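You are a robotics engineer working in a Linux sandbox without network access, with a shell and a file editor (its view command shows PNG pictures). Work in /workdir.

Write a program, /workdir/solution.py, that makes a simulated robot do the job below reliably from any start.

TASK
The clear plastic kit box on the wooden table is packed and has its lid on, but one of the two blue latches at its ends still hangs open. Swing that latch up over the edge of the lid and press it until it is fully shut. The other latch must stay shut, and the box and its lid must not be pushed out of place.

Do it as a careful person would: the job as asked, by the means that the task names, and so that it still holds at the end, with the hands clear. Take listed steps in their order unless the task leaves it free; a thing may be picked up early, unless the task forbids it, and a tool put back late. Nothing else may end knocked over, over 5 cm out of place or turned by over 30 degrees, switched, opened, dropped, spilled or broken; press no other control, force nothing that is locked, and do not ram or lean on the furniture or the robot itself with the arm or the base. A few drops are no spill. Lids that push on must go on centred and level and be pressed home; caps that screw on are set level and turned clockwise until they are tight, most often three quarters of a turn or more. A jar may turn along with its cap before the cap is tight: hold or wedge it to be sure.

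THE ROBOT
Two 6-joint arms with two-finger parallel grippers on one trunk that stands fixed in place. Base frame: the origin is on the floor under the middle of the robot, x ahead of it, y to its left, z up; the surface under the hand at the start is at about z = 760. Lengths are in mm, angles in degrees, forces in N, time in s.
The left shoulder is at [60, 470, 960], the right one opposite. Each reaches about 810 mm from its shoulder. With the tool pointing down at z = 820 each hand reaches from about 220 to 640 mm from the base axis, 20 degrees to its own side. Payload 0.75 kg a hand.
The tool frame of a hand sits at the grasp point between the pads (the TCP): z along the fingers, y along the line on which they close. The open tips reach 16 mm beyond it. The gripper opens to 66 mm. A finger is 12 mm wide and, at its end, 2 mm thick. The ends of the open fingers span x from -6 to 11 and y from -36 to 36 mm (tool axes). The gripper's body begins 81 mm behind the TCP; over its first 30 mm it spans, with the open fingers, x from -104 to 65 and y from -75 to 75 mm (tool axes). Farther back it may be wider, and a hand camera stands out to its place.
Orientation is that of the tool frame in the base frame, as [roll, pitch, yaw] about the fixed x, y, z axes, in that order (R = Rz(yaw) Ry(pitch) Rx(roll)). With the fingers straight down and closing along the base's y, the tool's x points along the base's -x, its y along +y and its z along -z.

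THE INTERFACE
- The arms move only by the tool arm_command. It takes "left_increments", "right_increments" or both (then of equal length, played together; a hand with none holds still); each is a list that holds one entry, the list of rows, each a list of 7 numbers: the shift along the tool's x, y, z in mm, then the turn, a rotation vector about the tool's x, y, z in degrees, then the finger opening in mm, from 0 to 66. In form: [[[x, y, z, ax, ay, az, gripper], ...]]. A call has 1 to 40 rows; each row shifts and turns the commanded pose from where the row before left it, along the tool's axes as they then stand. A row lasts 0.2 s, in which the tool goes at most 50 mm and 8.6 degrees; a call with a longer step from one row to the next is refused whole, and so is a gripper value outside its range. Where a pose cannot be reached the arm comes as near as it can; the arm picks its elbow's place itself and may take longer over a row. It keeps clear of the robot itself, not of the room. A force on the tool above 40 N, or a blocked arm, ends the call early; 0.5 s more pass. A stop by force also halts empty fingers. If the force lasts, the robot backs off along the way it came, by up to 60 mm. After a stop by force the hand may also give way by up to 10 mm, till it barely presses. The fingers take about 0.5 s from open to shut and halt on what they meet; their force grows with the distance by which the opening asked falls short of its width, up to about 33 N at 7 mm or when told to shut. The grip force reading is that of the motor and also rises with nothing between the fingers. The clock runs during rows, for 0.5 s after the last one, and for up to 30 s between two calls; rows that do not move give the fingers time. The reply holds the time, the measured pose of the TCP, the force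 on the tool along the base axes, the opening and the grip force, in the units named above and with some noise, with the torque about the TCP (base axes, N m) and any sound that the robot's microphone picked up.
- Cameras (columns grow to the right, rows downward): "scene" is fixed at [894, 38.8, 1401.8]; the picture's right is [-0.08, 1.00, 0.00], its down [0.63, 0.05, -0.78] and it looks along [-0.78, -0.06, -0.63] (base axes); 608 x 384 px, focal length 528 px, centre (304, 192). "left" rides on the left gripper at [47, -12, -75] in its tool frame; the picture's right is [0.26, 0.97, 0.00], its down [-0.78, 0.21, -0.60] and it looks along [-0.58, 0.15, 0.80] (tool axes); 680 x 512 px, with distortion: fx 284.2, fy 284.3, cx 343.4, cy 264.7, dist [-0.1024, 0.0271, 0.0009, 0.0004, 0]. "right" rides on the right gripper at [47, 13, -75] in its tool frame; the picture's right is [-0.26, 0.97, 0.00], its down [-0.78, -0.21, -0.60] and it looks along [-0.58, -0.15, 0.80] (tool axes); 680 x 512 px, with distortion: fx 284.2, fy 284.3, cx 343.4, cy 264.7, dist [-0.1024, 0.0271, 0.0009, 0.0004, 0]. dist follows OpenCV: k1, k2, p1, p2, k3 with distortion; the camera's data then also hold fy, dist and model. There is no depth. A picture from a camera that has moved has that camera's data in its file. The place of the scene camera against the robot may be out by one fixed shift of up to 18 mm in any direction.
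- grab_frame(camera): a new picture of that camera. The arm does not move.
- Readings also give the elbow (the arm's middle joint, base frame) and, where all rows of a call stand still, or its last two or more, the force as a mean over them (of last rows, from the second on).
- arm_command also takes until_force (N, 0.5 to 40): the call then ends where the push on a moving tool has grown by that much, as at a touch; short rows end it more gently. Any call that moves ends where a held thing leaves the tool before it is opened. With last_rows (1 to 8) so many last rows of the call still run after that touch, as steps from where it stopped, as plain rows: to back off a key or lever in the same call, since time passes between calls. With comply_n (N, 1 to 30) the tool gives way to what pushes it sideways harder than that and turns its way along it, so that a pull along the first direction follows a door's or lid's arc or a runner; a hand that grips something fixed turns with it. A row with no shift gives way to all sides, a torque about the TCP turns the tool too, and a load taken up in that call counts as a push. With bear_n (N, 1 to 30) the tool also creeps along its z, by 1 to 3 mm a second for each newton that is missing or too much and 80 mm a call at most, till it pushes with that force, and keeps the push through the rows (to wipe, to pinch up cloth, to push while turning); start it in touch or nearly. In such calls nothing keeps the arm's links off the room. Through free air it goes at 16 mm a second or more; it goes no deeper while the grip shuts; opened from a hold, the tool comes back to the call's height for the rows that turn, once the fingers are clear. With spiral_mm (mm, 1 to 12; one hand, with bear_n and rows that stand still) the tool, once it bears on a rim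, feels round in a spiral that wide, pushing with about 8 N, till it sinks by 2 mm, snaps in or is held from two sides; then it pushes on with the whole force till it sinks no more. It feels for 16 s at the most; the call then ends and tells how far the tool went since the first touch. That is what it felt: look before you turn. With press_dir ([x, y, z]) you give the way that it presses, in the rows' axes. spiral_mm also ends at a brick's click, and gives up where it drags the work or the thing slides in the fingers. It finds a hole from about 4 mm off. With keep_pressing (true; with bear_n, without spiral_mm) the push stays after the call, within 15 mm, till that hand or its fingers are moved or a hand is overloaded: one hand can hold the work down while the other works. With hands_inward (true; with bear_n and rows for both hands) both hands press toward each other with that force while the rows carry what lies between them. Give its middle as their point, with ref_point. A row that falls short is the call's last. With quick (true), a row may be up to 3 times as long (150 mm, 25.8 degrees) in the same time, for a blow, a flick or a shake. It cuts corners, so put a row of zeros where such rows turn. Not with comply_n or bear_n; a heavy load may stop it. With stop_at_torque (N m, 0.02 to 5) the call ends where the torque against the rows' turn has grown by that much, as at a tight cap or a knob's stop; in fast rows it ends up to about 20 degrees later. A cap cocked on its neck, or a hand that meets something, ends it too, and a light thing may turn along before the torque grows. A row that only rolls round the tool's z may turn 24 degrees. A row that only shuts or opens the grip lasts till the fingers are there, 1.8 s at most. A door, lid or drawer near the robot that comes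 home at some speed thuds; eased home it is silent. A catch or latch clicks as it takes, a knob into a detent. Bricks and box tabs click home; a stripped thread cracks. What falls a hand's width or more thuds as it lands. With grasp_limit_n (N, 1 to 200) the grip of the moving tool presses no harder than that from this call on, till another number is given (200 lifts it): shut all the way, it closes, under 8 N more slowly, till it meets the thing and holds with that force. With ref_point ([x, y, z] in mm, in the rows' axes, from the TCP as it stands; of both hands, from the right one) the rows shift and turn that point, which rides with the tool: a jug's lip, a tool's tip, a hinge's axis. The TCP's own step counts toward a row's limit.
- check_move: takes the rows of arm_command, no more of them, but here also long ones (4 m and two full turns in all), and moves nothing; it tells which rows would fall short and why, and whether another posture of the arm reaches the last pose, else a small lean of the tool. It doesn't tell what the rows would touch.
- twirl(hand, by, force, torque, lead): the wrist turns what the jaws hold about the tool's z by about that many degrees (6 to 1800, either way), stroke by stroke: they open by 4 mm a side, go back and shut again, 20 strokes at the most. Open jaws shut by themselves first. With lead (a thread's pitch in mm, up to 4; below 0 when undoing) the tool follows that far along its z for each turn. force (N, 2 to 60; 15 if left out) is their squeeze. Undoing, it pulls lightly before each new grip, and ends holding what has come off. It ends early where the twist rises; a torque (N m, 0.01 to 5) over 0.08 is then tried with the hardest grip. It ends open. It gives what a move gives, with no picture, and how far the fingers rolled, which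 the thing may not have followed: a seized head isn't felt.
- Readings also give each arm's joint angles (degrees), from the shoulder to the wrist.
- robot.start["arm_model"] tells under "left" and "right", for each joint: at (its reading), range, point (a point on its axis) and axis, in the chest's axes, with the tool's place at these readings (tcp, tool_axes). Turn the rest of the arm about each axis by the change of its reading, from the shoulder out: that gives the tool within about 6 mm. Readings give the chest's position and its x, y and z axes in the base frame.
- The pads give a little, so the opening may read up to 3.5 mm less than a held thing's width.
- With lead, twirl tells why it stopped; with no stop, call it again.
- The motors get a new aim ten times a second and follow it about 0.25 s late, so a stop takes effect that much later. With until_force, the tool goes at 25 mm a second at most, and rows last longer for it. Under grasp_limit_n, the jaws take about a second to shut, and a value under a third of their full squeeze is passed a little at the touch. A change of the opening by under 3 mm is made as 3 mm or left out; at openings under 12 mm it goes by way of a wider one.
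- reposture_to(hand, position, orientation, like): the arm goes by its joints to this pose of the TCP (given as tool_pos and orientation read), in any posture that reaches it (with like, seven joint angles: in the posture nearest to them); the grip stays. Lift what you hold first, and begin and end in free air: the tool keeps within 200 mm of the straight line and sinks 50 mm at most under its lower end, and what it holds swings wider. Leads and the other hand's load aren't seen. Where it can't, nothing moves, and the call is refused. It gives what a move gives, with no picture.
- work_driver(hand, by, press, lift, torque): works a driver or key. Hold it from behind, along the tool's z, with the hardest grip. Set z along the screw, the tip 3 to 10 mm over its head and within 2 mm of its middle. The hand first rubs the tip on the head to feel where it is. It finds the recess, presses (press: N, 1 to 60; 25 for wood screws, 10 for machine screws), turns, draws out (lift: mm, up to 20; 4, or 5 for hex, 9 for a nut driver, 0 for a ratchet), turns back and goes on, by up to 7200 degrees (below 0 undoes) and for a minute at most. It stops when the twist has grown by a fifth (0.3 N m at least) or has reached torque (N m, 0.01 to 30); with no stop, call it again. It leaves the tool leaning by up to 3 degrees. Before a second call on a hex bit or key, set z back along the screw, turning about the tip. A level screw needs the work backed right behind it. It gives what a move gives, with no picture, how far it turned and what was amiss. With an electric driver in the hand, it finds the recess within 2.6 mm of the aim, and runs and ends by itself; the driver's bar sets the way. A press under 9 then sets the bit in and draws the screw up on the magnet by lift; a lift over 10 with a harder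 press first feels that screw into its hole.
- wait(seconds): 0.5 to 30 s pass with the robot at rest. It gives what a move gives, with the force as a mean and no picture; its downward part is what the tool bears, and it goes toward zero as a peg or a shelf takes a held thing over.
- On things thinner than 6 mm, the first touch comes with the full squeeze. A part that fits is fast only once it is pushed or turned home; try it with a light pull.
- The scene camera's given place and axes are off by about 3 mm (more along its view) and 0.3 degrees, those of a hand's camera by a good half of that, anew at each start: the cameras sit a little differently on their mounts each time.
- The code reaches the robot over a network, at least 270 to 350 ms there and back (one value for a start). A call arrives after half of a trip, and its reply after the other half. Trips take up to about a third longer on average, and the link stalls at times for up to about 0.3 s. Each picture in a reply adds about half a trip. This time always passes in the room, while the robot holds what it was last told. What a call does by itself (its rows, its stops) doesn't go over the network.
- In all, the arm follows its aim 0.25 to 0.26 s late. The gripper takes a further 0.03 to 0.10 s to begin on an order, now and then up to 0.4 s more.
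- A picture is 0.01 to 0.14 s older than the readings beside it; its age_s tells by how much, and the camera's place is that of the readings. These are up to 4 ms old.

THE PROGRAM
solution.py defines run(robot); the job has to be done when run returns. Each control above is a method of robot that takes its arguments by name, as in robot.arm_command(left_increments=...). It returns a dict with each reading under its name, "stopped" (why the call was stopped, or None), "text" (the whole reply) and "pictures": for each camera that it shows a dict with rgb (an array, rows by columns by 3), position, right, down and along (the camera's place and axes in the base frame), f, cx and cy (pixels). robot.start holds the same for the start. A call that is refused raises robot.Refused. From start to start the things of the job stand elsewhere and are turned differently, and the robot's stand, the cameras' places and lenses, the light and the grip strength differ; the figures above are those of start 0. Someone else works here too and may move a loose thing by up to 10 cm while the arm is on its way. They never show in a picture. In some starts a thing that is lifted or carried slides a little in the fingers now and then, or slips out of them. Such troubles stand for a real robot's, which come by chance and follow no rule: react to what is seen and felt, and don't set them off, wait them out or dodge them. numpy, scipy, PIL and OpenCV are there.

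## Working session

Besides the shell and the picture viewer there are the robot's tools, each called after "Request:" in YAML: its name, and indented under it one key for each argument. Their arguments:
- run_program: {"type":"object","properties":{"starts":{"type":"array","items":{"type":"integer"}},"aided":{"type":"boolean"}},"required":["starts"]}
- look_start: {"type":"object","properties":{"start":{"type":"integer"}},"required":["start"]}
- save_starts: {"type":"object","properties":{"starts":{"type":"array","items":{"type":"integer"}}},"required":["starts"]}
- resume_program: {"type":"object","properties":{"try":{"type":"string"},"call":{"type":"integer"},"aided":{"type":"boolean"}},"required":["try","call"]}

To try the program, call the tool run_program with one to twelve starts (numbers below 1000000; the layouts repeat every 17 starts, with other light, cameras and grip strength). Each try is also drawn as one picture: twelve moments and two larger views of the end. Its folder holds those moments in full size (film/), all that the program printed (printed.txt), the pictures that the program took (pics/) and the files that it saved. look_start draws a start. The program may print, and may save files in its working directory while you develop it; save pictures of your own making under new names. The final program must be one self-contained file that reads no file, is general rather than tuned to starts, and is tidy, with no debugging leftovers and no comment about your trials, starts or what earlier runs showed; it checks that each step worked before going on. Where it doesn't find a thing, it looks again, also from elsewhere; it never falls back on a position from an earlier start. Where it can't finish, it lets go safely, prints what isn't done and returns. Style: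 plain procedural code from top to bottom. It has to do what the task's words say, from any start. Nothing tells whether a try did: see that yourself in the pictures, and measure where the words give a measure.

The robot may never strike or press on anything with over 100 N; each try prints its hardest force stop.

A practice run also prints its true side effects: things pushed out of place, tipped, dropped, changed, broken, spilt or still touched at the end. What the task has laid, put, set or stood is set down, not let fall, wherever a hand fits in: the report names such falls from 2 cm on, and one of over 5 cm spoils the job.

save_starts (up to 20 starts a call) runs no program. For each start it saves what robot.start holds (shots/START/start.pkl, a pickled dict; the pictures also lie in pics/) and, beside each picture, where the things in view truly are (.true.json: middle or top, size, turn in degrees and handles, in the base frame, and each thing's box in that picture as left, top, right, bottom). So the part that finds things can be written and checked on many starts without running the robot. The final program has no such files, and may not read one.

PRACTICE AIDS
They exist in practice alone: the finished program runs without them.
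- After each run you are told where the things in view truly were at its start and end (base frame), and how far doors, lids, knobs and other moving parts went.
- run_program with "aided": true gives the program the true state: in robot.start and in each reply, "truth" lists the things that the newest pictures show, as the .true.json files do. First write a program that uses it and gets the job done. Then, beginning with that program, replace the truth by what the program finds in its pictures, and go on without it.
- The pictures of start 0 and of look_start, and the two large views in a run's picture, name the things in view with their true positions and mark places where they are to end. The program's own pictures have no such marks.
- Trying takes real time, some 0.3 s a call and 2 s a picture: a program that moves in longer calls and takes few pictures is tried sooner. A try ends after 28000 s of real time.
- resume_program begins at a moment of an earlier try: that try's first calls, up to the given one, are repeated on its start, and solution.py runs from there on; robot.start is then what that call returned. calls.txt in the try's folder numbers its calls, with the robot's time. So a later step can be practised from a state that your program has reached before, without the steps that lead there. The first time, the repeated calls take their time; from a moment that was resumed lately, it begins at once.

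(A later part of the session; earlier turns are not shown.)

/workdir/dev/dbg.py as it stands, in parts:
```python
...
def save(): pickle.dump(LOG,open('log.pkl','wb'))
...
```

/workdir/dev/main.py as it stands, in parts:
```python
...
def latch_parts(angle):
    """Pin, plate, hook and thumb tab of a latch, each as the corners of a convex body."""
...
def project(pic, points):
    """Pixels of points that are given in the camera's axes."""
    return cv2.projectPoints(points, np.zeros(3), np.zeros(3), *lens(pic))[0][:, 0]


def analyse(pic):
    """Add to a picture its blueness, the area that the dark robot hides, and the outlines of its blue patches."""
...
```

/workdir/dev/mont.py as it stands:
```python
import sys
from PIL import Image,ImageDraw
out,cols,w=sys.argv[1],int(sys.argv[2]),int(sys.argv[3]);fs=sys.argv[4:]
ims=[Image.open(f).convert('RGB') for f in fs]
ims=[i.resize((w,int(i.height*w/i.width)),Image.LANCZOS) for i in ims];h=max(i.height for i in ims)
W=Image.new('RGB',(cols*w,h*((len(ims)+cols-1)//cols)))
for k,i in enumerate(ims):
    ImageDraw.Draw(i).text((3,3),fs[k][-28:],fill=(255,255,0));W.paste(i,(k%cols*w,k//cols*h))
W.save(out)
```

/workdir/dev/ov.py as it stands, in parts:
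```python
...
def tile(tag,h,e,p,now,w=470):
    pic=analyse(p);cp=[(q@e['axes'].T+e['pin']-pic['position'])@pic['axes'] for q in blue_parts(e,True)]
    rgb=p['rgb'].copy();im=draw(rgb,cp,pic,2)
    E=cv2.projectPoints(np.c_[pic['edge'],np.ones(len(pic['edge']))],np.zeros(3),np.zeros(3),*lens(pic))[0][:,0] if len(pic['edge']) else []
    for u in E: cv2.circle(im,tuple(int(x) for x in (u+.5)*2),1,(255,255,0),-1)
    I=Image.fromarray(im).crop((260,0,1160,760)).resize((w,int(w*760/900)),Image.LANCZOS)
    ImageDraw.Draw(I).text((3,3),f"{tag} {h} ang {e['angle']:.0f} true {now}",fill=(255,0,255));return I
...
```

```bash
cd /workdir; cat dev/wrap.py; cat dev/ov.py; ls runs/010_start9; cat runs/010_start9/printed.txt | cut -c1-220
```

```text
# ======== development wrapper
import pickle
np.set_printoptions(linewidth=200,suppress=True,precision=1)
LOG=[];TR={};LAST={}
class Spy:
    def __init__(s,r): s.r=r;s.start=r.start;s.Refused=r.Refused;s.note(r.start)
    def note(s,r):
        for t in r.get('truth',[]) or []: TR[t['name']]=t
    def grab_frame(s,**k):
        r=s.r.grab_frame(**k);s.note(r);LAST['pic']=(k['camera'],r);return r
    def arm_command(s,**k):
        r=s.r.arm_command(**k);s.note(r)
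        extra=[l for l in r['text'].split('\n') if not l.startswith(('left','right','chest','t:','stops so'))]
        if extra: print('   >>',extra)
        return r
    def __getattr__(s,n): return getattr(s.r,n)
def rep(tag,arm,pic=False):
    e=arm['end'];t=TR.get('table box %s latch'%arm['hand'],{});r=arm['readings'];h=arm['hand']
    p,A=measured(arm);tip=(p+arm['skew']@A@tip_offset(arm)-e['pin'])@e['axes'];ov=''
    if pic:
        c,rr=LAST['pic'];P=dict(rr['pictures'][c]);Q=analyse(P);S=arm['skew']
        ax=S@Q['axes'];P.update(right=ax[:,0],down=ax[:,1],along=ax[:,2],position=p+S@(Q['position']+A@arm['mount']-p));Q=analyse(P)
        ov='ov %.2f %.2f n%3.0f'%(overlap(Q,e,latch_parts(e['angle'])),overlap(Q,e,handle_parts(e['side'])),support(Q,e,tag=='survey'))
        LOG.append((tag,h,dict(e),P,t.get('now')))
    print('%5.1f'%r['t'],h[0].upper(),tag.ljust(7),'tip',tip,'pin',e['pin'],turn_vector(arm['skew'])[:2],'yaw %.1f'%turn_vector(e['axes'] if h=='left' else e['axes']@turn([0,0,180]))[2],'ang %.0f'%e['angle'],ov,'| true',t.get('now'),t.get('pivot'),'F',np.round(r[h+'_contact_force']),arm['mount'] if tag=='survey' else '')
def wrap(name,pic,tagf=None):
    f=globals()[name]
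    def g(arm,*a,**k):
        try: return f(arm,*a,**k)
        finally: rep(tagf(a) if tagf else name,arm,pic)
    globals()[name]=g
wrap('survey',True);wrap('look',True);wrap('brace',False);wrap('push',False,lambda a:'push%.0f'%a[1])
_ls=learn_slack
def learn_slack(arm):
    _ls(arm);print('      slack',np.round(arm['slack'],2).tolist())
_run=run
def run(robot):
    try: _run(Spy(robot))
    finally: pickle.dump(LOG,open('log.pkl','wb'))
import sys,pickle; sys.path.insert(0,'dev')
from main import *
from fitlib import draw
from PIL import Image,ImageDraw
def tile(tag,h,e,p,now,w=470):
    pic=analyse(p);cp=[(q@e['axes'].T+e['pin']-pic['position'])@pic['axes'] for q in blue_parts(e,True)]
    rgb=p['rgb'].copy();im=draw(rgb,cp,pic,2)
    E=cv2.projectPoints(np.c_[pic['edge'],np.ones(len(pic['edge']))],np.zeros(3),np.zeros(3),*lens(pic))[0][:,0] if len(pic['edge']) else []
    for u in E: cv2.circle(im,tuple(int(x) for x in (u+.5)*2),1,(255,255,0),-1)
    I=Image.fromarray(im).crop((260,0,1160,760)).resize((w,int(w*760/900)),Image.LANCZOS)
    ImageDraw.Draw(I).text((3,3),f"{tag} {h} ang {e['angle']:.0f} true {now}",fill=(255,0,255));return I
if __name__=='__main__':
    T=[]
    for a in sys.argv[1:]:
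        run,_,sel=a.partition(':');L=pickle.load(open(f'runs/{run}/log.pkl','rb'))
        T+=[tile(f'{run} #{i} '+L[i][0],*L[i][1:]) for i in (map(int,sel.split(',')) if sel else range(len(L)))]
    c=4;w,h=T[0].size;W=Image.new('RGB',(c*w,h*((len(T)+c-1)//c)))
    for k,i in enumerate(T): W.paste(i,(k%c*w,k//c*h))
    W.save('/tmp/ov.png')
calls.txt
film
film.png
log.pkl
pics
printed.txt
solution.py
  6.0 R survey  tip [15.1 70.2 88.6] pin [ 473.5 -321.4  902.7] [-0.5 -0.7] yaw -3.6 ang -3 ov 0.95 0.94 n385 | true -0.0 [470.0, -316.0, 898.0] F [-15.   3.  -4.] [ 1.5 -0.5  0. ]
 10.5 L survey  tip [-17.1  64.7  91.3] pin [470.1  20.8 907.9] [4.1 0.9] yaw -0.5 ang 149 ov 0.95 0.86 n397 | true 148.0 [470.0, 16.0, 898.0] F [-11.   7.  -0.] [ 2.5  2.5 -1. ]
 16.5 R look    tip [ 3.7 75.9  0.4] pin [ 475.3 -323.1  897.5] [-0.6 -2.2] yaw -2.4 ang 3 ov 0.95 0.60 n249 | true -0.0 [470.0, -316.0, 898.0] F [ 2. -2.  7.] 
      slack [[-0.21, -2.18, -0.51, -0.82, -0.66, 0.21], [-0.05, 0.07, 0.26, -0.79, -0.33, 0.45]]
 43.4 R brace   tip [  0.8 -22.1 -43. ] pin [ 475.3 -323.1  897.5] [-0.6 -2.2] yaw -2.4 ang 3  | true -0.0 [470.0, -316.0, 898.0] F [ 8. -7. -8.] 
 48.6 L look    tip [-26.2  61.7 -15.3] pin [496.   38.  906.4] [4.1 2.7] yaw -0.0 ang 148 ov 0.87 0.00 n138 | true 148.1 [470.0, 16.0, 898.0] F [-11.   4.   8.] 
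      slack [[-0.42, -1.84, -0.25, -0.69, -0.41, -0.47], [-0.13, 0.42, 0.47, -0.28, 0.09, -0.15]]
 57.9 L look    tip [ -1.2  52.4 -41.7] pin [496.4  29.9 906.7] [4.2 4.3] yaw 0.6 ang 136 ov 0.88 0.15 n221 | true 148.1 [470.0, 17.0, 898.0] F [-14.   5.   8.] 
 62.5 L look    tip [  5.9  -3.4 -41.5] pin [491.7  29.6 908.8] [4.3 4.1] yaw 1.5 ang 135 ov 0.80 0.35 n231 | true 148.1 [470.0, 17.0, 898.0] F [-14.   9.   9.] 
 72.9 L look    tip [ -3.6  10.5 -22.4] pin [497.1  32.8 914.7] [4.3 2.4] yaw 1.9 ang 127 ov 0.73 0.00 n173 | true 102.8 [470.0, 17.0, 898.0] F [ 16.  -8. -12.] 
Trouble: the latch did not come along with the finger
 90.5 R survey  tip [12.5 76.2 91.7] pin [ 472.8 -273.4  904.6] [-0.4 -0.8] yaw -3.4 ang -3 ov 0.94 0.92 n378 | true -0.0 [469.0, -268.0, 898.0] F [ 1. -1. -8.] [ 2.  -0.5 -0.5]
 96.3 L survey  tip [-21.9  65.5  86.6] pin [471.9  66.9 907.6] [4.  1.8] yaw 0.3 ang 47 ov 0.94 0.85 n379 | true 43.3 [468.0, 64.0, 898.0] F [ 2. -1. -7.] [ 1.5  2.5 -0.5]
102.7 R look    tip [ 3.9 78.4  1.9] pin [ 474.5 -276.1  898.2] [-0.4 -2.3] yaw -2.0 ang 4 ov 0.96 0.71 n243 | true -0.0 [469.0, -268.0, 898.0] F [ 3. -2.  5.] 
      slack [[-0.07, -1.86, -0.56, -0.94, -0.84, -0.13], [0.07, 0.01, 0.44, -0.5, -0.57, 0.35]]
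132.0 R brace   tip [ -4.  -23.7 -40.5] pin [ 474.5 -276.1  898.2] [-0.4 -2.3] yaw -2.0 ang 4  | true -0.0 [471.0, -267.0, 898.0] F [-7. -7. -3.] 
137.0 L look    tip [-22.4  64.5 -16.2] pin [493.7  82.3 904.8] [4.1 3.1] yaw 1.4 ang 41 ov 0.94 0.26 n199 | true 43.4 [468.0, 66.0, 898.0] F [-10.   3.   8.] 
      slack [[-0.5, -1.91, -0.42, -0.7, -0.64, -0.28], [-0.21, 0.35, 0.13, -0.53, -0.32, 0.06]]
146.5 L look    tip [ 4.6 47.3 -0.8] pin [492.4  80.6 907.1] [4.2 3. ] yaw 3.6 ang 43 ov 0.96 0.44 n209 | true 43.6 [468.0, 66.0, 898.0] F [-2.  3. -7.] 
149.8 L look    tip [ 2.7 16.3  1.9] pin [490.6  80.6 907.2] [4.4 3.2] yaw 5.0 ang 42 ov 0.96 0.39 n252 | true 43.6 [468.0, 67.0, 898.0] F [ 0.  1. -8.] 
155.0 L look    tip [-0.6 16.1 16. ] pin [490.7  83.1 907.4] [4.3 2.5] yaw 4.4 ang 23 ov 0.94 0.42 n292 | true 25.1 [468.0, 67.0, 898.0] F [ 13.  -5. -13.] 
157.4 R push3   tip [ -5.9 -26.  -39.4] pin [ 474.5 -276.1  898.2] [-0.4 -2.3] yaw -2.0 ang 4  | true -0.0 [473.0, -265.0, 898.0] F [ 2. -4. -3.] 
158.8 L push4   tip [-1.6 16.1 16. ] pin [490.7  83.1 907.4] [4.3 2.5] yaw 4.4 ang 23  | true 25.0 [468.0, 67.0, 898.0] F [-7.  6.  1.] 
160.1 R push3   tip [ -5.9 -26.  -39.4] pin [ 474.5 -276.1  898.2] [-0.4 -2.3] yaw -2.0 ang 4  | true -0.0 [473.0, -265.0, 898.0] F [ 1. -4. -4.] 
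161.4 L push6   tip [-2.  14.8 16.9] pin [490.7  83.1 907.4] [4.3 2.5] yaw 4.4 ang 23  | true 21.7 [468.0, 67.0, 898.0] F [-11.  11.   4.] 
162.7 R push4   tip [ -6.  -26.  -39.4] pin [ 474.5 -276.1  898.2] [-0.4 -2.3] yaw -2.0 ang 4  | true -0.0 [473.0, -265.0, 898.0] F [ 0. -6. -4.] 
163.9 L push8   tip [-2.  14.4 17.1] pin [490.7  83.1 907.4] [4.3 2.5] yaw 4.4 ang 23  | true 20.5 [468.0, 67.0, 898.0] F [-11.  14.   3.] 
165.2 R push6   tip [ -6.  -26.  -39.4] pin [ 474.5 -276.1  898.2] [-0.4 -2.3] yaw -2.0 ang 4  | true -0.0 [473.0, -265.0, 898.0] F [-5. -8. -4.] 
166.5 L push10  tip [-1.8 13.9 17.7] pin [490.7  83.1 907.4] [4.3 2.5] yaw 4.4 ang 23  | true 18.6 [468.0, 67.0, 898.0] F [-12.  15.   3.] 
167.8 R push8   tip [ -6.1 -25.9 -39.4] pin [ 474.5 -276.1  898.2] [-0.4 -2.3] yaw -2.0 ang 4  | true -0.0 [473.0, -265.0, 898.0] F [  5. -10.  -4.] 
   >> ['heard: click']
169.2 L push12  tip [-4.7  8.5 19.8] pin [490.7  83.1 907.4] [4.3 2.5] yaw 4.4 ang 23  | true -0.0 [468.0, 67.0, 898.0] F [-9. 11.  4.] 
170.5 L push6   tip [-4.7  8.6 19.7] pin [490.7  83.1 907.4] [4.3 2.5] yaw 4.4 ang 23  | true -0.0 [468.0, 67.0, 898.0] F [ 4.  4. -3.] 
171.8 R push4   tip [ -6.  -26.1 -39.4] pin [ 474.5 -276.1  898.2] [-0.4 -2.3] yaw -2.0 ang 4  | true -0.0 [473.0, -265.0, 898.0] F [-5. -5. -1.] 
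173.1 L push0   tip [-4.5  8.8 19.6] pin [490.7  83.1 907.4] [4.3 2.5] yaw 4.4 ang 23  | true -0.0 [468.0, 67.0, 898.0] F [ 3.  0. -2.] 
174.5 R push0   tip [ -6.1 -26.1 -39.4] pin [ 474.5 -276.1  898.2] [-0.4 -2.3] yaw -2.0 ang 4  | true -0.0 [473.0, -265.0, 898.0] F [ 4. -3. -3.] 
186.4 R survey  tip [15.1 80.5 89.8] pin [ 477.3 -270.   904.1] [-0.5 -0.8] yaw -2.8 ang -3 ov 0.95 0.93 n384 | true -0.0 [473.0, -265.0, 898.0] F [ 1. -2. -8.] [ 1.5 -1.  -0.5]
191.8 L survey  tip [ 2.9 83.  91.3] pin [470.1  73.3 910. ] [3.8 1.9] yaw 0.9 ang -2 ov 0.95 0.87 n426 | true -0.0 [468.0, 67.0, 898.0] F [-14.   6.  -4.] [ 2.   2.  -0.5]
Done: both latches are shut and the hands are clear.
```

View /workdir/runs/010_start9/film.png

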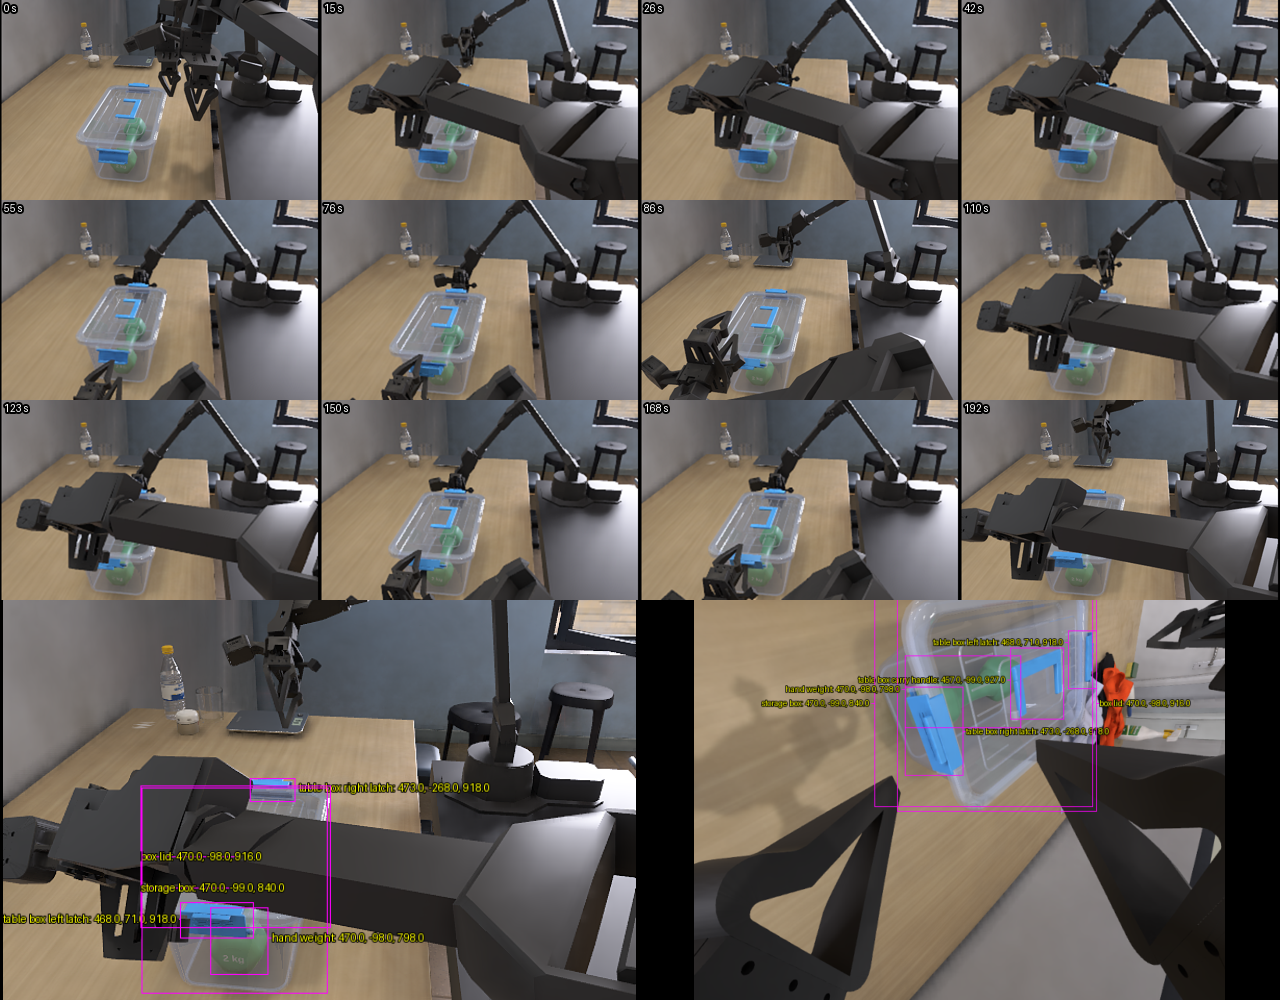

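```bash
cd /workdir; cat runs/010_start9/calls.txt | cut -c1-200 | head -70; ls runs/010_start9/film runs/010_start9/pics; python3 dev/ov.py 010_start9:2,3,4,5,6,7,8,10
```

```text
1 0.2 s grab_frame
2 6.0 s arm_command
3 6.3 s grab_frame
4 10.5 s arm_command
5 10.9 s grab_frame
6 14.8 s arm_command
7 16.5 s arm_command
8 16.9 s grab_frame
9 20.0 s arm_command
10 23.3 s arm_command
11 25.6 s arm_command
12 28.8 s arm_command
13 30.3 s arm_command
14 31.6 s arm_command
15 32.9 s arm_command
16 34.1 s arm_command
17 35.6 s arm_command
18 36.9 s arm_command
19 38.2 s arm_command
20 39.5 s arm_command
21 40.8 s arm_command
22 42.1 s arm_command
23 43.4 s arm_command
24 46.7 s arm_command
25 48.6 s arm_command
26 49.0 s grab_frame
27 52.1 s arm_command
28 55.2 s arm_command
29 57.9 s arm_command
30 58.3 s grab_frame
31 62.5 s arm_command
32 62.9 s grab_frame
33 65.7 s arm_command
34 67.2 s arm_command
35 68.5 s arm_command
36 72.9 s arm_command
37 73.2 s grab_frame
38 76.4 s arm_command
39 78.1 s arm_command
40 80.2 s arm_command
41 83.3 s arm_command
42 85.5 s arm_command
43 86.0 s grab_frame
44 90.5 s arm_command
45 90.8 s grab_frame
46 96.3 s arm_command
47 96.8 s grab_frame
48 101.0 s arm_command
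49 102.7 s arm_command
50 103.0 s grab_frame
51 106.2 s arm_command
52 109.5 s arm_command
53 111.8 s arm_command
54 114.9 s arm_command
55 116.4 s arm_command
56 117.9 s arm_command
57 119.2 s arm_command
58 120.7 s arm_command
59 122.2 s arm_command
60 123.5 s arm_command
61 125.0 s arm_command
62 126.4 s arm_command
63 127.7 s arm_command
64 129.2 s arm_command
65 130.7 s arm_command
66 132.0 s arm_command
67 135.1 s arm_command
68 137.0 s arm_command
69 137.3 s grab_frame
70 140.4 s arm_command
runs/010_start9/film:
00_0s.png
01_15s.png
02_26s.png
03_42s.png
04_55s.png
05_76s.png
06_86s.png
07_110s.png
08_123s.png
09_150s.png
10_168s.png
11_192s.png

runs/010_start9/pics:
000_left.json
000_left.png
000_right.json
000_right.png
000_scene.json
000_scene.png
001_scene.json
001_scene.png
004_right.json
004_right.png
006_left.json
006_left.png
010_right.json
010_right.png
034_left.json
034_left.png
039_left.json
039_left.png
042_left.json
042_left.png
048_left.json
048_left.png
056_scene.json
056_scene.png
058_right.json
058_right.png
061_left.json
061_left.png
065_right.json
065_right.png
088_left.json
088_left.png
093_left.json
093_left.png
096_left.json
096_left.png
099_left.json
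099_left.png
123_right.json
123_right.png
125_left.json
125_left.png
```

View /tmp/ov.png

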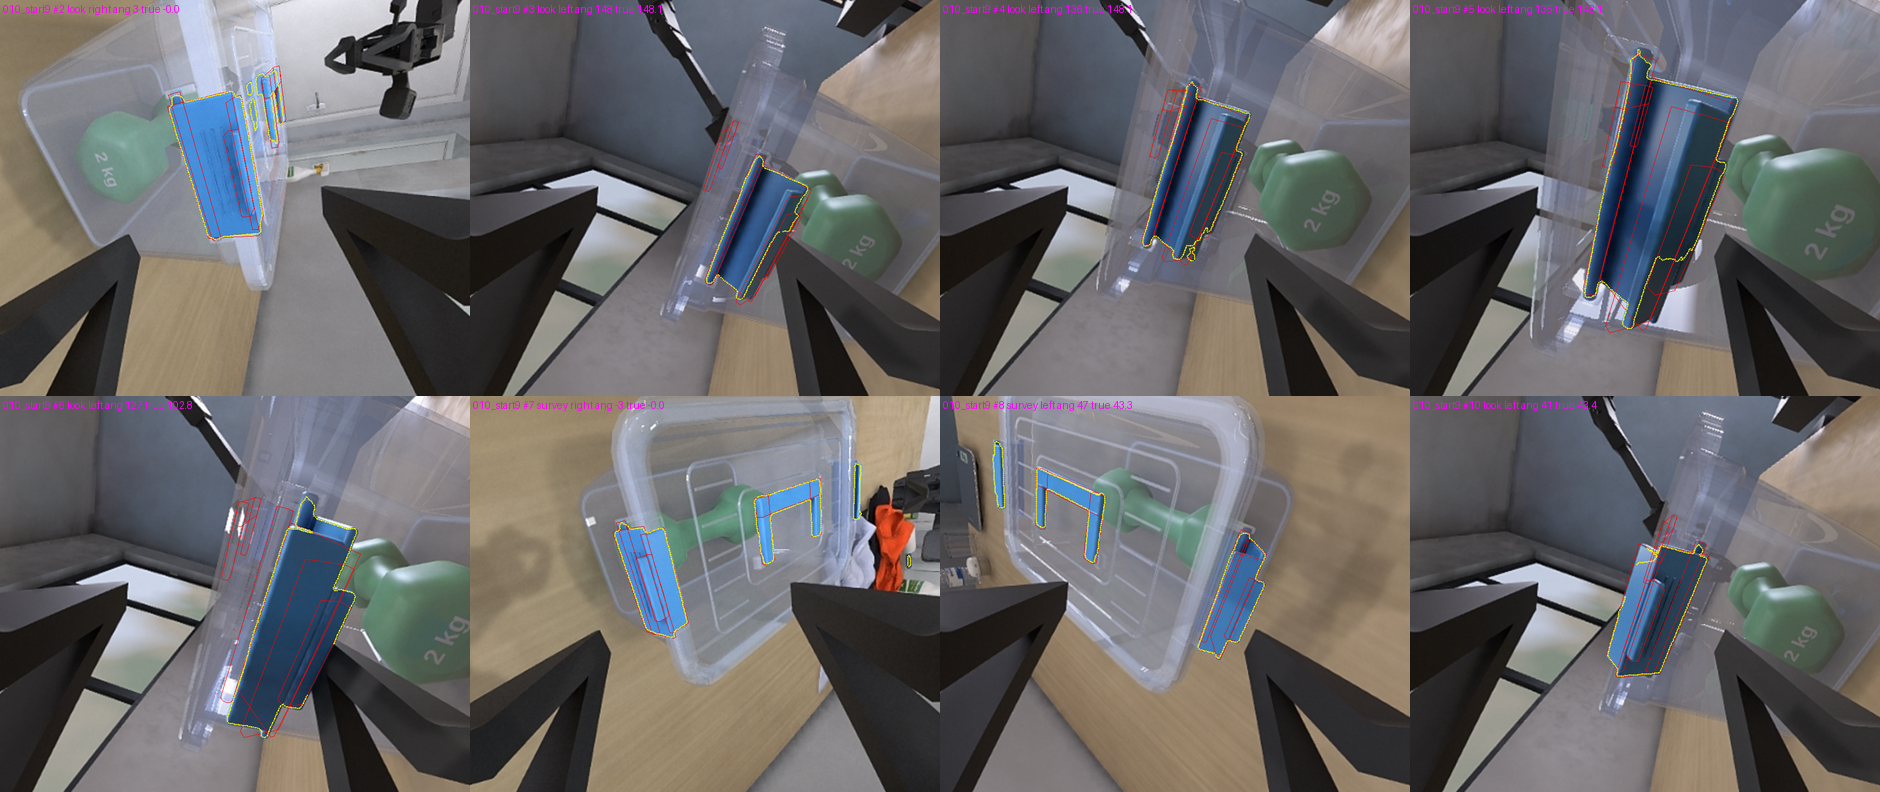

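```bash
cd /workdir; python3 dev/mont.py /tmp/m.png 2 800 runs/010_start9/film/04_55s.png runs/010_start9/film/05_76s.png runs/010_start9/film/06_86s.png runs/010_start9/pics/056_scene.png
```

```text
(no output)
```

View /tmp/m.png

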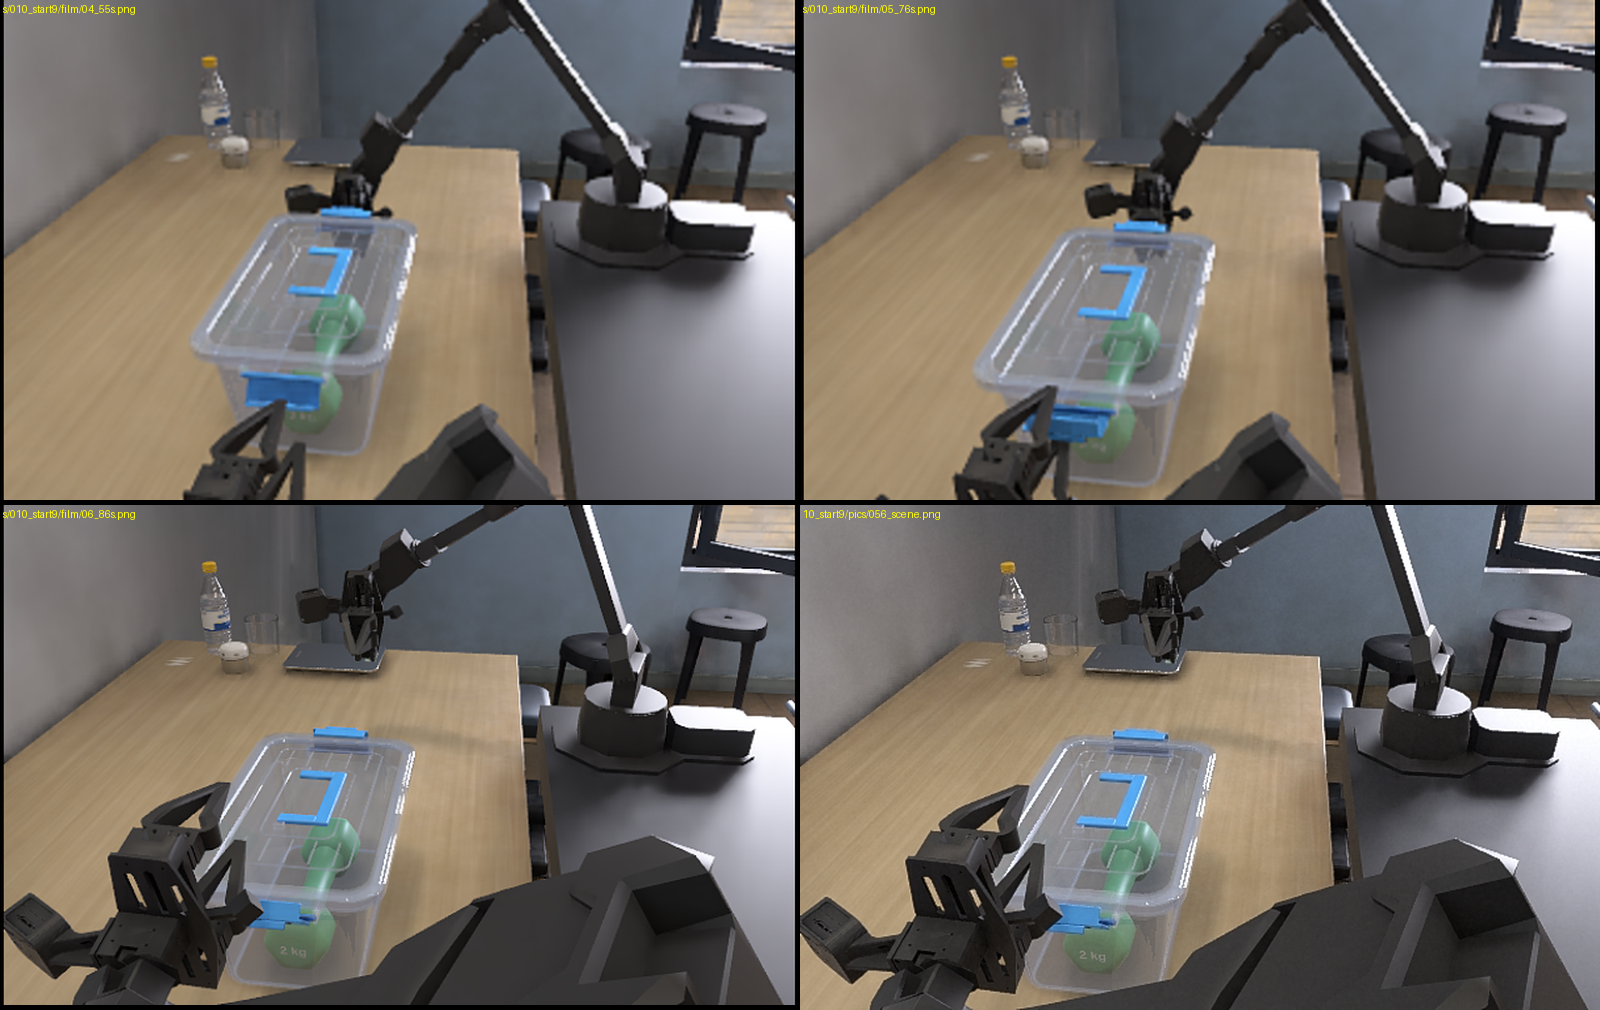

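```bash
cd /workdir; ls dev; cat dev/fitlib.py | head -40; cat > /tmp/all.py <<'E'
import sys,pickle,glob; sys.path.insert(0,'dev')
for f in sorted(glob.glob('runs/*/log.pkl')):
    L=pickle.load(open(f,'rb'))
    print(f,len(L))
    try:
        print('   ',[(l[0][0]+l[1][0],round(l[2]['angle']),l[4]) for l in L])
    except Exception as e: print('  ',e, L[0][:2])
E
python3 /tmp/all.py; nproc
```

```text
a3.py
a4.py
a5.py
base.py
core.py
dbg.py
e1.py
e2.py
e3.py
e4.py
e5.py
f1.py
f2.py
f3.py
f4.py
f5.py
fitlib.py
kin.py
main.py
main_v1.py
mont.py
ov.py
t_mask.py
t_search.py
t_tip.py
wrap.py
import numpy as np, cv2, json, pickle
from scipy.spatial.transform import Rotation as Rot
from scipy.optimize import least_squares
def blueness(rgb):
    f=cv2.GaussianBlur(rgb.astype(np.float32),(0,0),0.7)
    return (f[...,2]-f[...,0])/(f[...,2]+f[...,0]+30)
def Kof(c): return np.array([[c['f'],0,c['cx']],[0,c.get('fy',c['f']),c['cy']],[0,0,1.]])
def Dof(c): return np.array(c.get('dist',np.zeros(5)),float)
def Cof(c):
    return Rot.from_matrix(np.c_[c['right'],c['down'],c['along']]).as_matrix(),np.array(c['position'],float)
def undist(px,c):
    return cv2.undistortPointsIter(np.asarray(px,float).reshape(-1,1,2),Kof(c),Dof(c),None,None,(3,30,1e-9)).reshape(-1,2)
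def proj(Pc,c):
    return cv2.projectPoints(np.asarray(Pc,float),np.zeros(3),np.zeros(3),Kof(c),Dof(c))[0].reshape(-1,2)
def block(a,o,u): return np.array([[x,y,z] for x in a for y in o for z in u],float)
def sd(pts,V):
    h=V[cv2.convexHull(V.astype(np.float32)*1000,returnPoints=False)[:,0]]
    e=np.roll(h,-1,0)-h; n=np.c_[e[:,1],-e[:,0]]/(np.linalg.norm(e,axis=1)[:,None]+1e-12)
    return (pts@n.T-(h*n).sum(1)).max(1)
def latch(s,ang):
    t=np.linspace(0,2*np.pi,12,endpoint=False)
    pin=np.array([[x,s['r']*np.cos(a),s['r']*np.sin(a)] for x in(-s['pl'],s['pl']) for a in t])
    P=[pin,block((-s['w'],s['w']),(s['o0'],s['o1']),(s['u0'],s['u1'])),
       block((-s['hw'],s['hw']),(s['ho'],s['o1']),(s['hu0'],s['hu1'])),
       block((-s['tw'],s['tw']),(s['o0'],s['to']),(s['tu0'],s['tu1']))]
    R=Rot.from_euler('x',-ang,degrees=True).as_matrix()
    return [p@R.T for p in P]
def handle(s):
    u=(s['gu0'],s['gu1']);L=s['gl'];b=s['gb']
    return [block((s['ga0'],s['ga1']),(-166-L,-166+L),u),block((s['ga0'],s['ga2']),(-166-L,-166-L+b),u),block((s['ga0'],s['ga2']),(-166+L-b,-166+L),u)]
def far(s): return [p*[-1,-1,1]+[0,-332,0] for p in latch(s,0)]
S0=dict(r=3,pl=41,w=37,o0=3,o1=5.5,u0=0,u1=28,hw=34,ho=-8,hu0=25.5,hu1=28,tw=22,to=12,tu0=25,tu1=27,gu0=26,gu1=32,gl=55,gb=10,ga0=-30,ga1=-18,ga2=24)
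def draw(rgb,parts,c,k=4):
    im=cv2.resize(rgb,None,fx=k,fy=k,interpolation=cv2.INTER_CUBIC)
    for p in parts:
        if (p[:,2]<5).any(): continue
        V=p[:,:2]/p[:,2:];h=V[cv2.convexHull(V.astype(np.float32)*1000,returnPoints=False)[:,0]]
        q=np.concatenate([np.linspace(a,b,6) for a,b in zip(h,np.roll(h,-1,0))])
        cv2.polylines(im,[np.round((proj(np.c_[q,np.ones(len(q))],c)+.5)*k-.5).astype(np.int32)],True,(255,0,0),1)
    return im
runs/002_start4/log.pkl 10
   can only concatenate str (not "numpy.float64") to str ('a', array([ 470.,  146., 1018.]))
runs/003_start4/log.pkl 86
   can only concatenate str (not "numpy.float64") to str ('a', array([470., 146., 958.]))
runs/004_start14/log.pkl 88
2Traceback (most recent call last):
  File "/tmp/all.py", line 6, in <module>
    print('   ',[(l[0][0]+l[1][0],round(l[2]['angle']),l[4]) for l in L])
                  ~^^^
KeyError: 0

During handling of the above exception, another exception occurred:

Traceback (most recent call last):
  File "/tmp/all.py", line 7, in <module>
    except Exception as e: print('  ',e, L[0][:2])
                                         ~~~~^^^^
KeyError: slice(None, 2, None)
```

```bash
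cd /workdir; cat > /tmp/all.py <<'E'
import sys,pickle,glob; sys.path.insert(0,'dev')
for f in sorted(glob.glob('runs/*/log.pkl')):
    L=pickle.load(open(f,'rb'))
    try:
        print(f,[(l[0][0]+l[1][0],round(l[2]['angle']),l[4]) for l in L])
    except Exception as e: print(f,'old format')
E
python3 /tmp/all.py; nproc; python3 dev/mont.py /tmp/m.png 3 660 runs/010_start9/pics/039_left.png runs/010_start9/pics/042_left.png runs/010_start9/pics/048_left.png; ls runs/010_start0/pics runs/010_start3/pics
```

```text
runs/002_start4/log.pkl old format
runs/003_start4/log.pkl old format
runs/004_start14/log.pkl old format
runs/004_start3/log.pkl old format
runs/005_start4/log.pkl old format
runs/006_start4/log.pkl old format
runs/008_start4/log.pkl [('sr', -2, -0.0), ('sl', 144, 148.0), ('lr', -3, -0.0), ('ll', 144, 148.0), ('ll', 144, 148.1), ('ll', 143, 148.1), ('ll', 22, 25.5), ('sr', -2, -0.0), ('sl', 0, -0.0)]
runs/009_start0/log.pkl [('sr', -1, -0.0), ('sl', 154, 148.0), ('lr', -2, -0.0), ('ll', 153, 148.0), ('ll', 153, 148.1), ('ll', 153, 148.1), ('ll', 35, 33.4), ('sr', -1, -0.0), ('sl', 1, -0.0)]
runs/009_start12/log.pkl [('sr', 0, -0.0), ('sl', 128, 148.0), ('lr', -1, -0.0), ('ll', 128, 148.0), ('ll', 128, 148.1), ('ll', 128, 148.1), ('ll', 25, 70.0), ('sr', 3, -0.0), ('sl', 59, 58.9), ('lr', -1, -0.0), ('ll', 63, 59.0), ('ll', 64, 59.1), ('ll', 63, 59.2), ('ll', 25, 24.7), ('sr', 0, -0.0), ('sl', 1, -0.0)]
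runs/009_start3/log.pkl [('sr', -1, -0.0), ('sl', 146, 148.0), ('lr', -2, -0.0), ('ll', 146, 148.0), ('ll', 146, 148.1), ('ll', 145, 148.1), ('ll', 22, 23.9), ('sr', -1, -0.0), ('sl', -1, -0.0)]
runs/009_start9/log.pkl [('sr', -3, -0.0), ('sl', 120, 148.0), ('lr', -3, -0.0), ('ll', 120, 148.0), ('sr', -3, -0.0), ('sl', 153, 148.1), ('lr', -3, -0.0), ('ll', 153, 148.1), ('sr', -3, -0.0), ('sl', 127, 148.1), ('lr', -3, -0.0), ('ll', 127, 148.2), ('sr', -3, -0.0), ('sl', 127, 148.2), ('lr', -3, -0.0), ('ll', 127, 148.2), ('sr', -3, -0.0), ('sl', 128, 148.3), ('lr', -3, -0.0), ('ll', 128, 148.3), ('sr', -3, -0.0), ('sl', 127, 148.3)]
runs/010_start0/log.pkl [('sr', -1, -0.0), ('sl', 153, 148.0), ('lr', 3, -0.0), ('ll', 148, 148.1), ('ll', 134, 148.1), ('ll', 146, 148.2), ('ll', 105, 102.6), ('ll', 24, 24.3), ('sr', -1, -0.0), ('sl', 0, -0.0)]
runs/010_start12/log.pkl [('sr', 0, -0.0), ('sl', 156, 148.0), ('lr', -1, -0.0), ('ll', 147, 148.1), ('ll', 147, 148.1), ('ll', 147, 148.1), ('ll', 96, 98.0), ('ll', 28, 26.8), ('sr', 0, -0.0), ('sl', 0, -0.0)]
runs/010_start3/log.pkl [('sr', -1, -0.0), ('sl', 146, 148.0), ('lr', -1, -0.0), ('ll', 145, 148.1), ('ll', 145, 148.1), ('ll', 146, 148.1), ('ll', 107, 108.2), ('ll', 24, 24.7), ('sr', -1, -0.0), ('sl', -1, -0.0)]
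runs/010_start9/log.pkl [('sr', -3, -0.0), ('sl', 149, 148.0), ('lr', 3, -0.0), ('ll', 148, 148.1), ('ll', 136, 148.1), ('ll', 135, 148.1), ('ll', 127, 102.8), ('sr', -3, -0.0), ('sl', 47, 43.3), ('lr', 4, -0.0), ('ll', 41, 43.4), ('ll', 43, 43.6), ('ll', 42, 43.6), ('ll', 23, 25.1), ('sr', -3, -0.0), ('sl', -2, -0.0)]
2
runs/010_start0/pics:
000_left.json
000_left.png
000_right.json
000_right.png
000_scene.json
000_scene.png
001_scene.json
001_scene.png
004_right.json
004_right.png
006_left.json
006_left.png
010_right.json
010_right.png
034_left.json
034_left.png
043_left.json
043_left.png
046_left.json
046_left.png
050_left.json
050_left.png
053_left.json
053_left.png
077_right.json
077_right.png
080_left.json
080_left.png

runs/010_start3/pics:
000_left.json
000_left.png
000_right.json
000_right.png
000_scene.json
000_scene.png
001_scene.json
001_scene.png
004_right.json
004_right.png
006_left.json
006_left.png
010_right.json
010_right.png
035_left.json
035_left.png
041_left.json
041_left.png
043_left.json
043_left.png
047_left.json
047_left.png
050_left.json
050_left.png
078_right.json
078_right.png
081_left.json
081_left.png
```

```bash
cd /workdir; cat > /tmp/crop.py <<'E'
import sys,pickle; sys.path.insert(0,'dev')
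from main import *
from PIL import Image,ImageDraw
T=[]
for run in ['010_start9','010_start0','010_start12','010_start3']:
    L=pickle.load(open(f'runs/{run}/log.pkl','rb'))
    for i in (3,4,5,6):
        tag,h,e,p,now=L[i];pic=analyse(p)
        c=project(pic,((np.concatenate(latch_parts(e['angle'])).mean(0)@e['axes'].T+e['pin']-pic['position'])@pic['axes'])[None])[0].astype(int)
        I=Image.fromarray(p['rgb']).crop((c[0]-110,c[1]-130,c[0]+130,c[1]+150)).resize((420,490),Image.BICUBIC)
        ImageDraw.Draw(I).text((3,3),f"{run} {i} {now}",fill=(255,0,255));T.append(I)
W=Image.new('RGB',(420*4,490*4))
for k,i in enumerate(T): W.paste(i,(k%4*420,k//4*490))
W.save('/tmp/m.png')
E
python3 /tmp/crop.py
```

```text
(no output)
```

View /tmp/m.png

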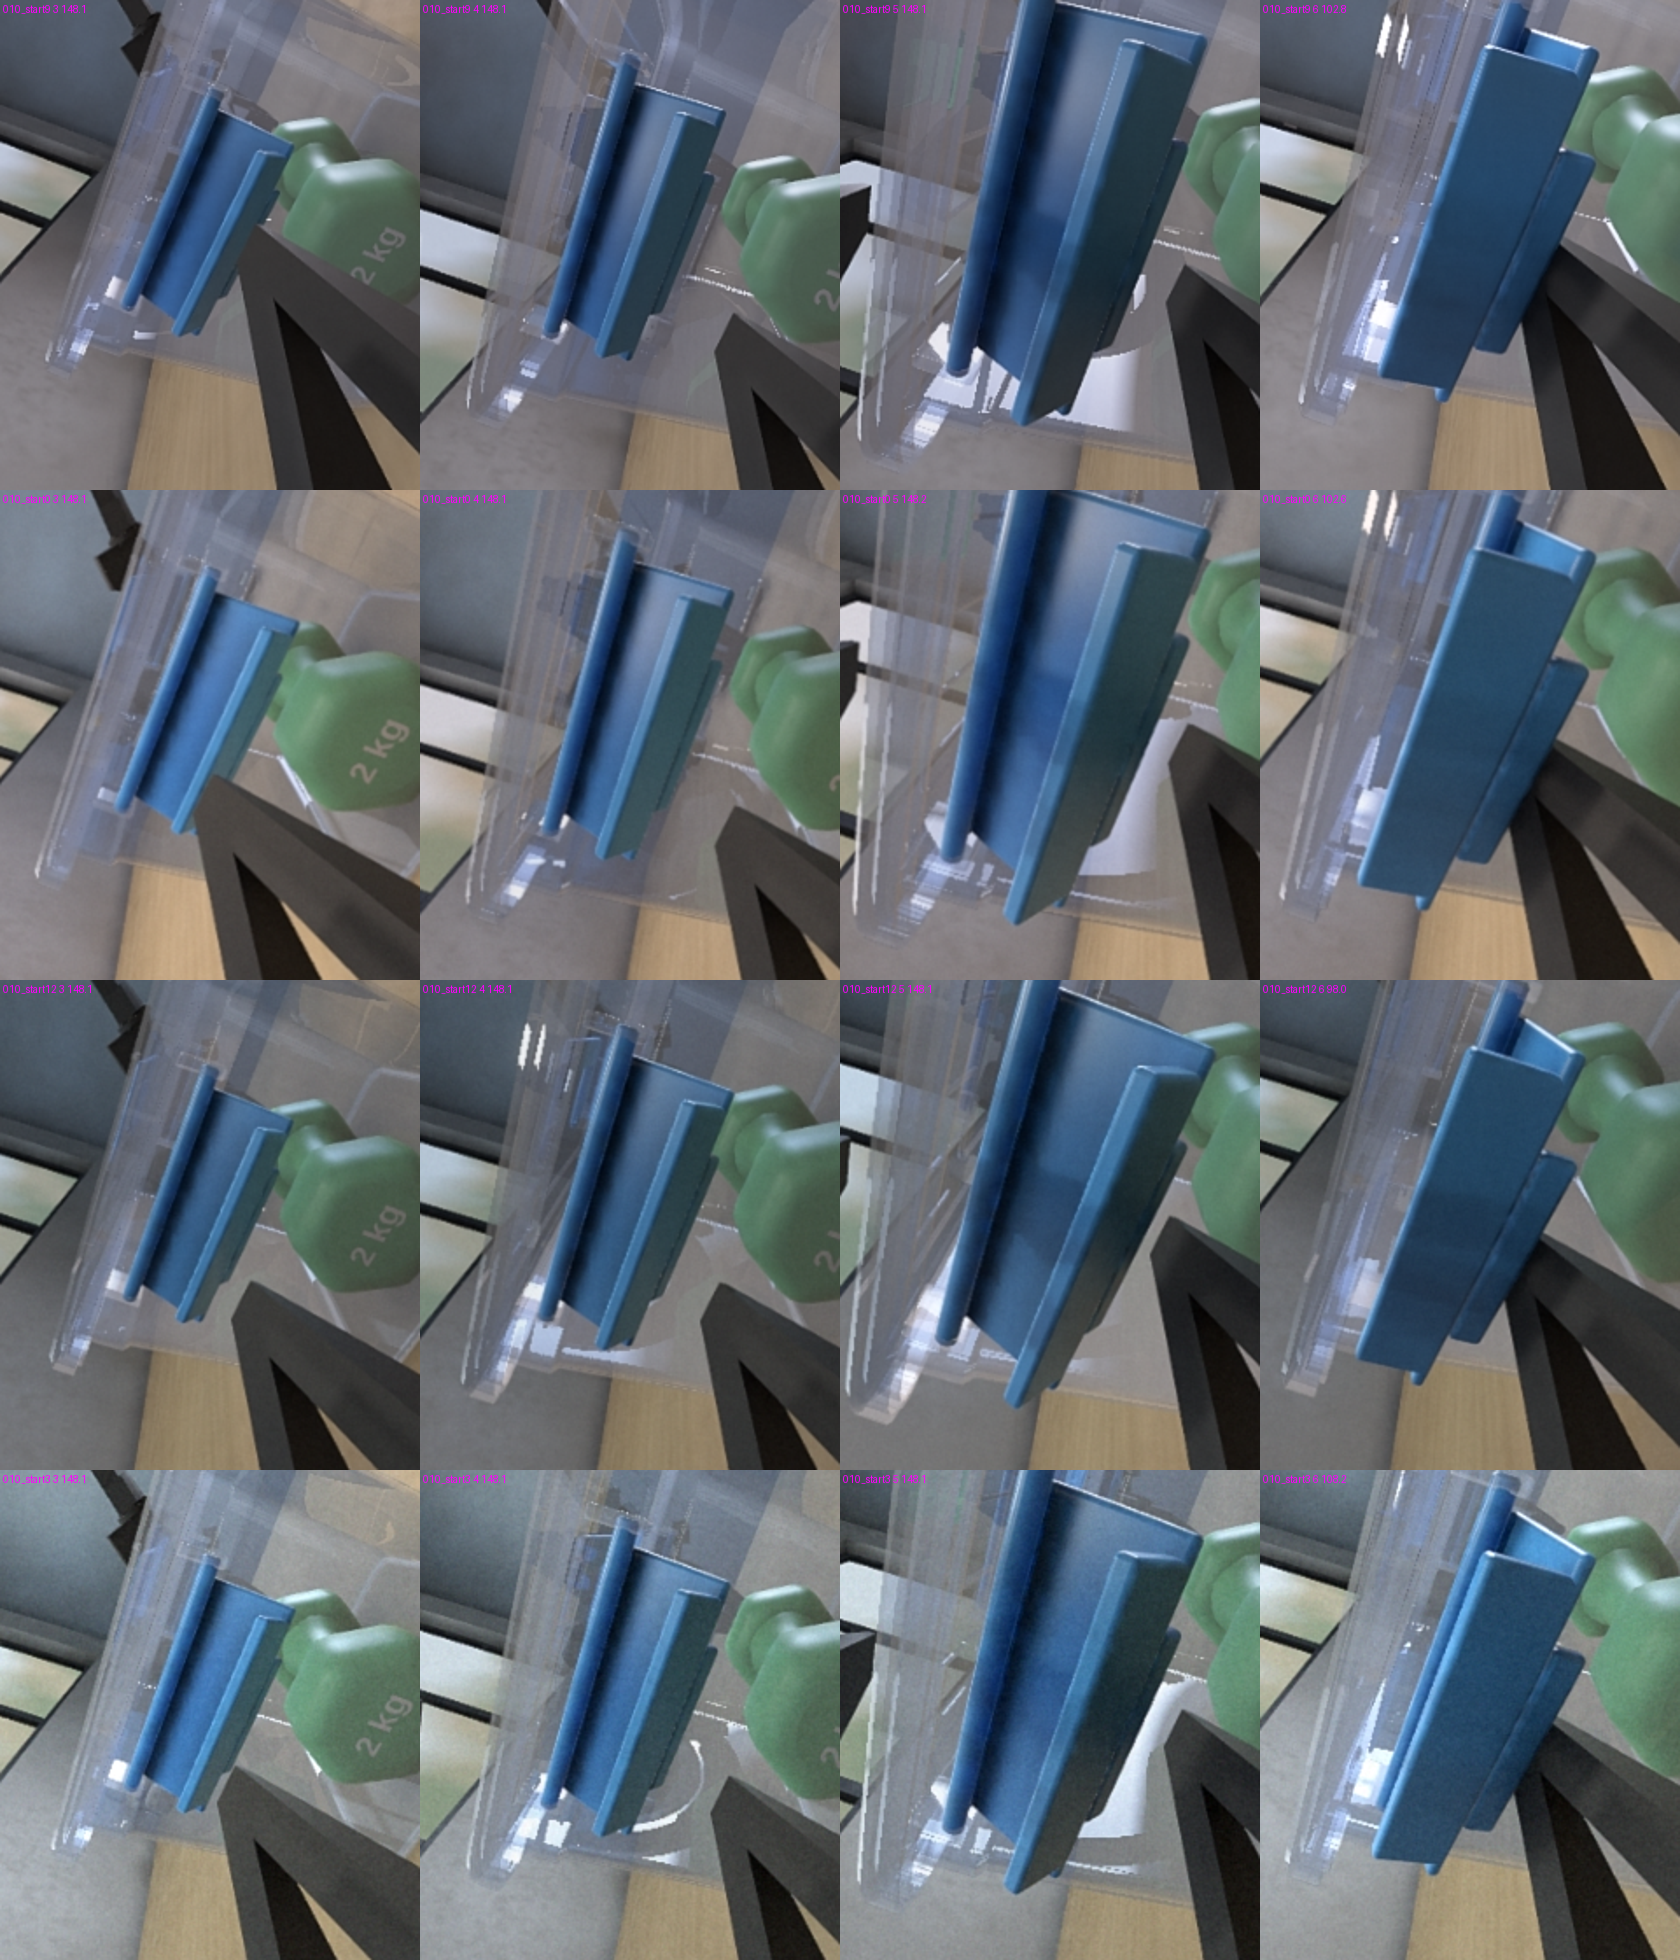

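```bash
cd /workdir; cat > /tmp/ws.py <<'E'
import sys,pickle; sys.path.insert(0,'dev')
from main import *
from PIL import Image,ImageDraw
T=[]
for run in ['010_start9','010_start0','010_start12','010_start3']:
    L=pickle.load(open(f'runs/{run}/log.pkl','rb'))
    for i in (3,4,5,6):
        tag,h,e,p,now=L[i];pic=analyse(p)
        c=project(pic,((np.concatenate(latch_parts(e['angle'])).mean(0)@e['axes'].T+e['pin']-pic['position'])@pic['axes'])[None])[0].astype(int)
        b=cv2.applyColorMap(np.clip((pic['blue']+0.1)/0.5*255,0,255).astype(np.uint8),cv2.COLORMAP_TURBO)[...,::-1]
        I=Image.fromarray(np.ascontiguousarray(b)).crop((c[0]-110,c[1]-130,c[0]+130,c[1]+150)).resize((360,420),Image.BICUBIC)
        ImageDraw.Draw(I).text((3,3),f"{run} {i} {now}",fill=(255,0,255));T.append(I)
W=Image.new('RGB',(360*4,420*4+30))
for k,i in enumerate(T): W.paste(i,(k%4*360,k//4*420))
bar=cv2.applyColorMap(np.tile(np.linspace(0,255,1000).astype(np.uint8),(30,1)),cv2.COLORMAP_TURBO)[...,::-1]
W.paste(Image.fromarray(np.ascontiguousarray(bar)),(0,420*4))
for k in range(6): ImageDraw.Draw(W).text((k*200,420*4+8),'%.1f'%(k*.1-.1),fill=(255,255,255))
W.save('/tmp/m.png')
E
python3 /tmp/ws.py
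```

```text
(no output)
```

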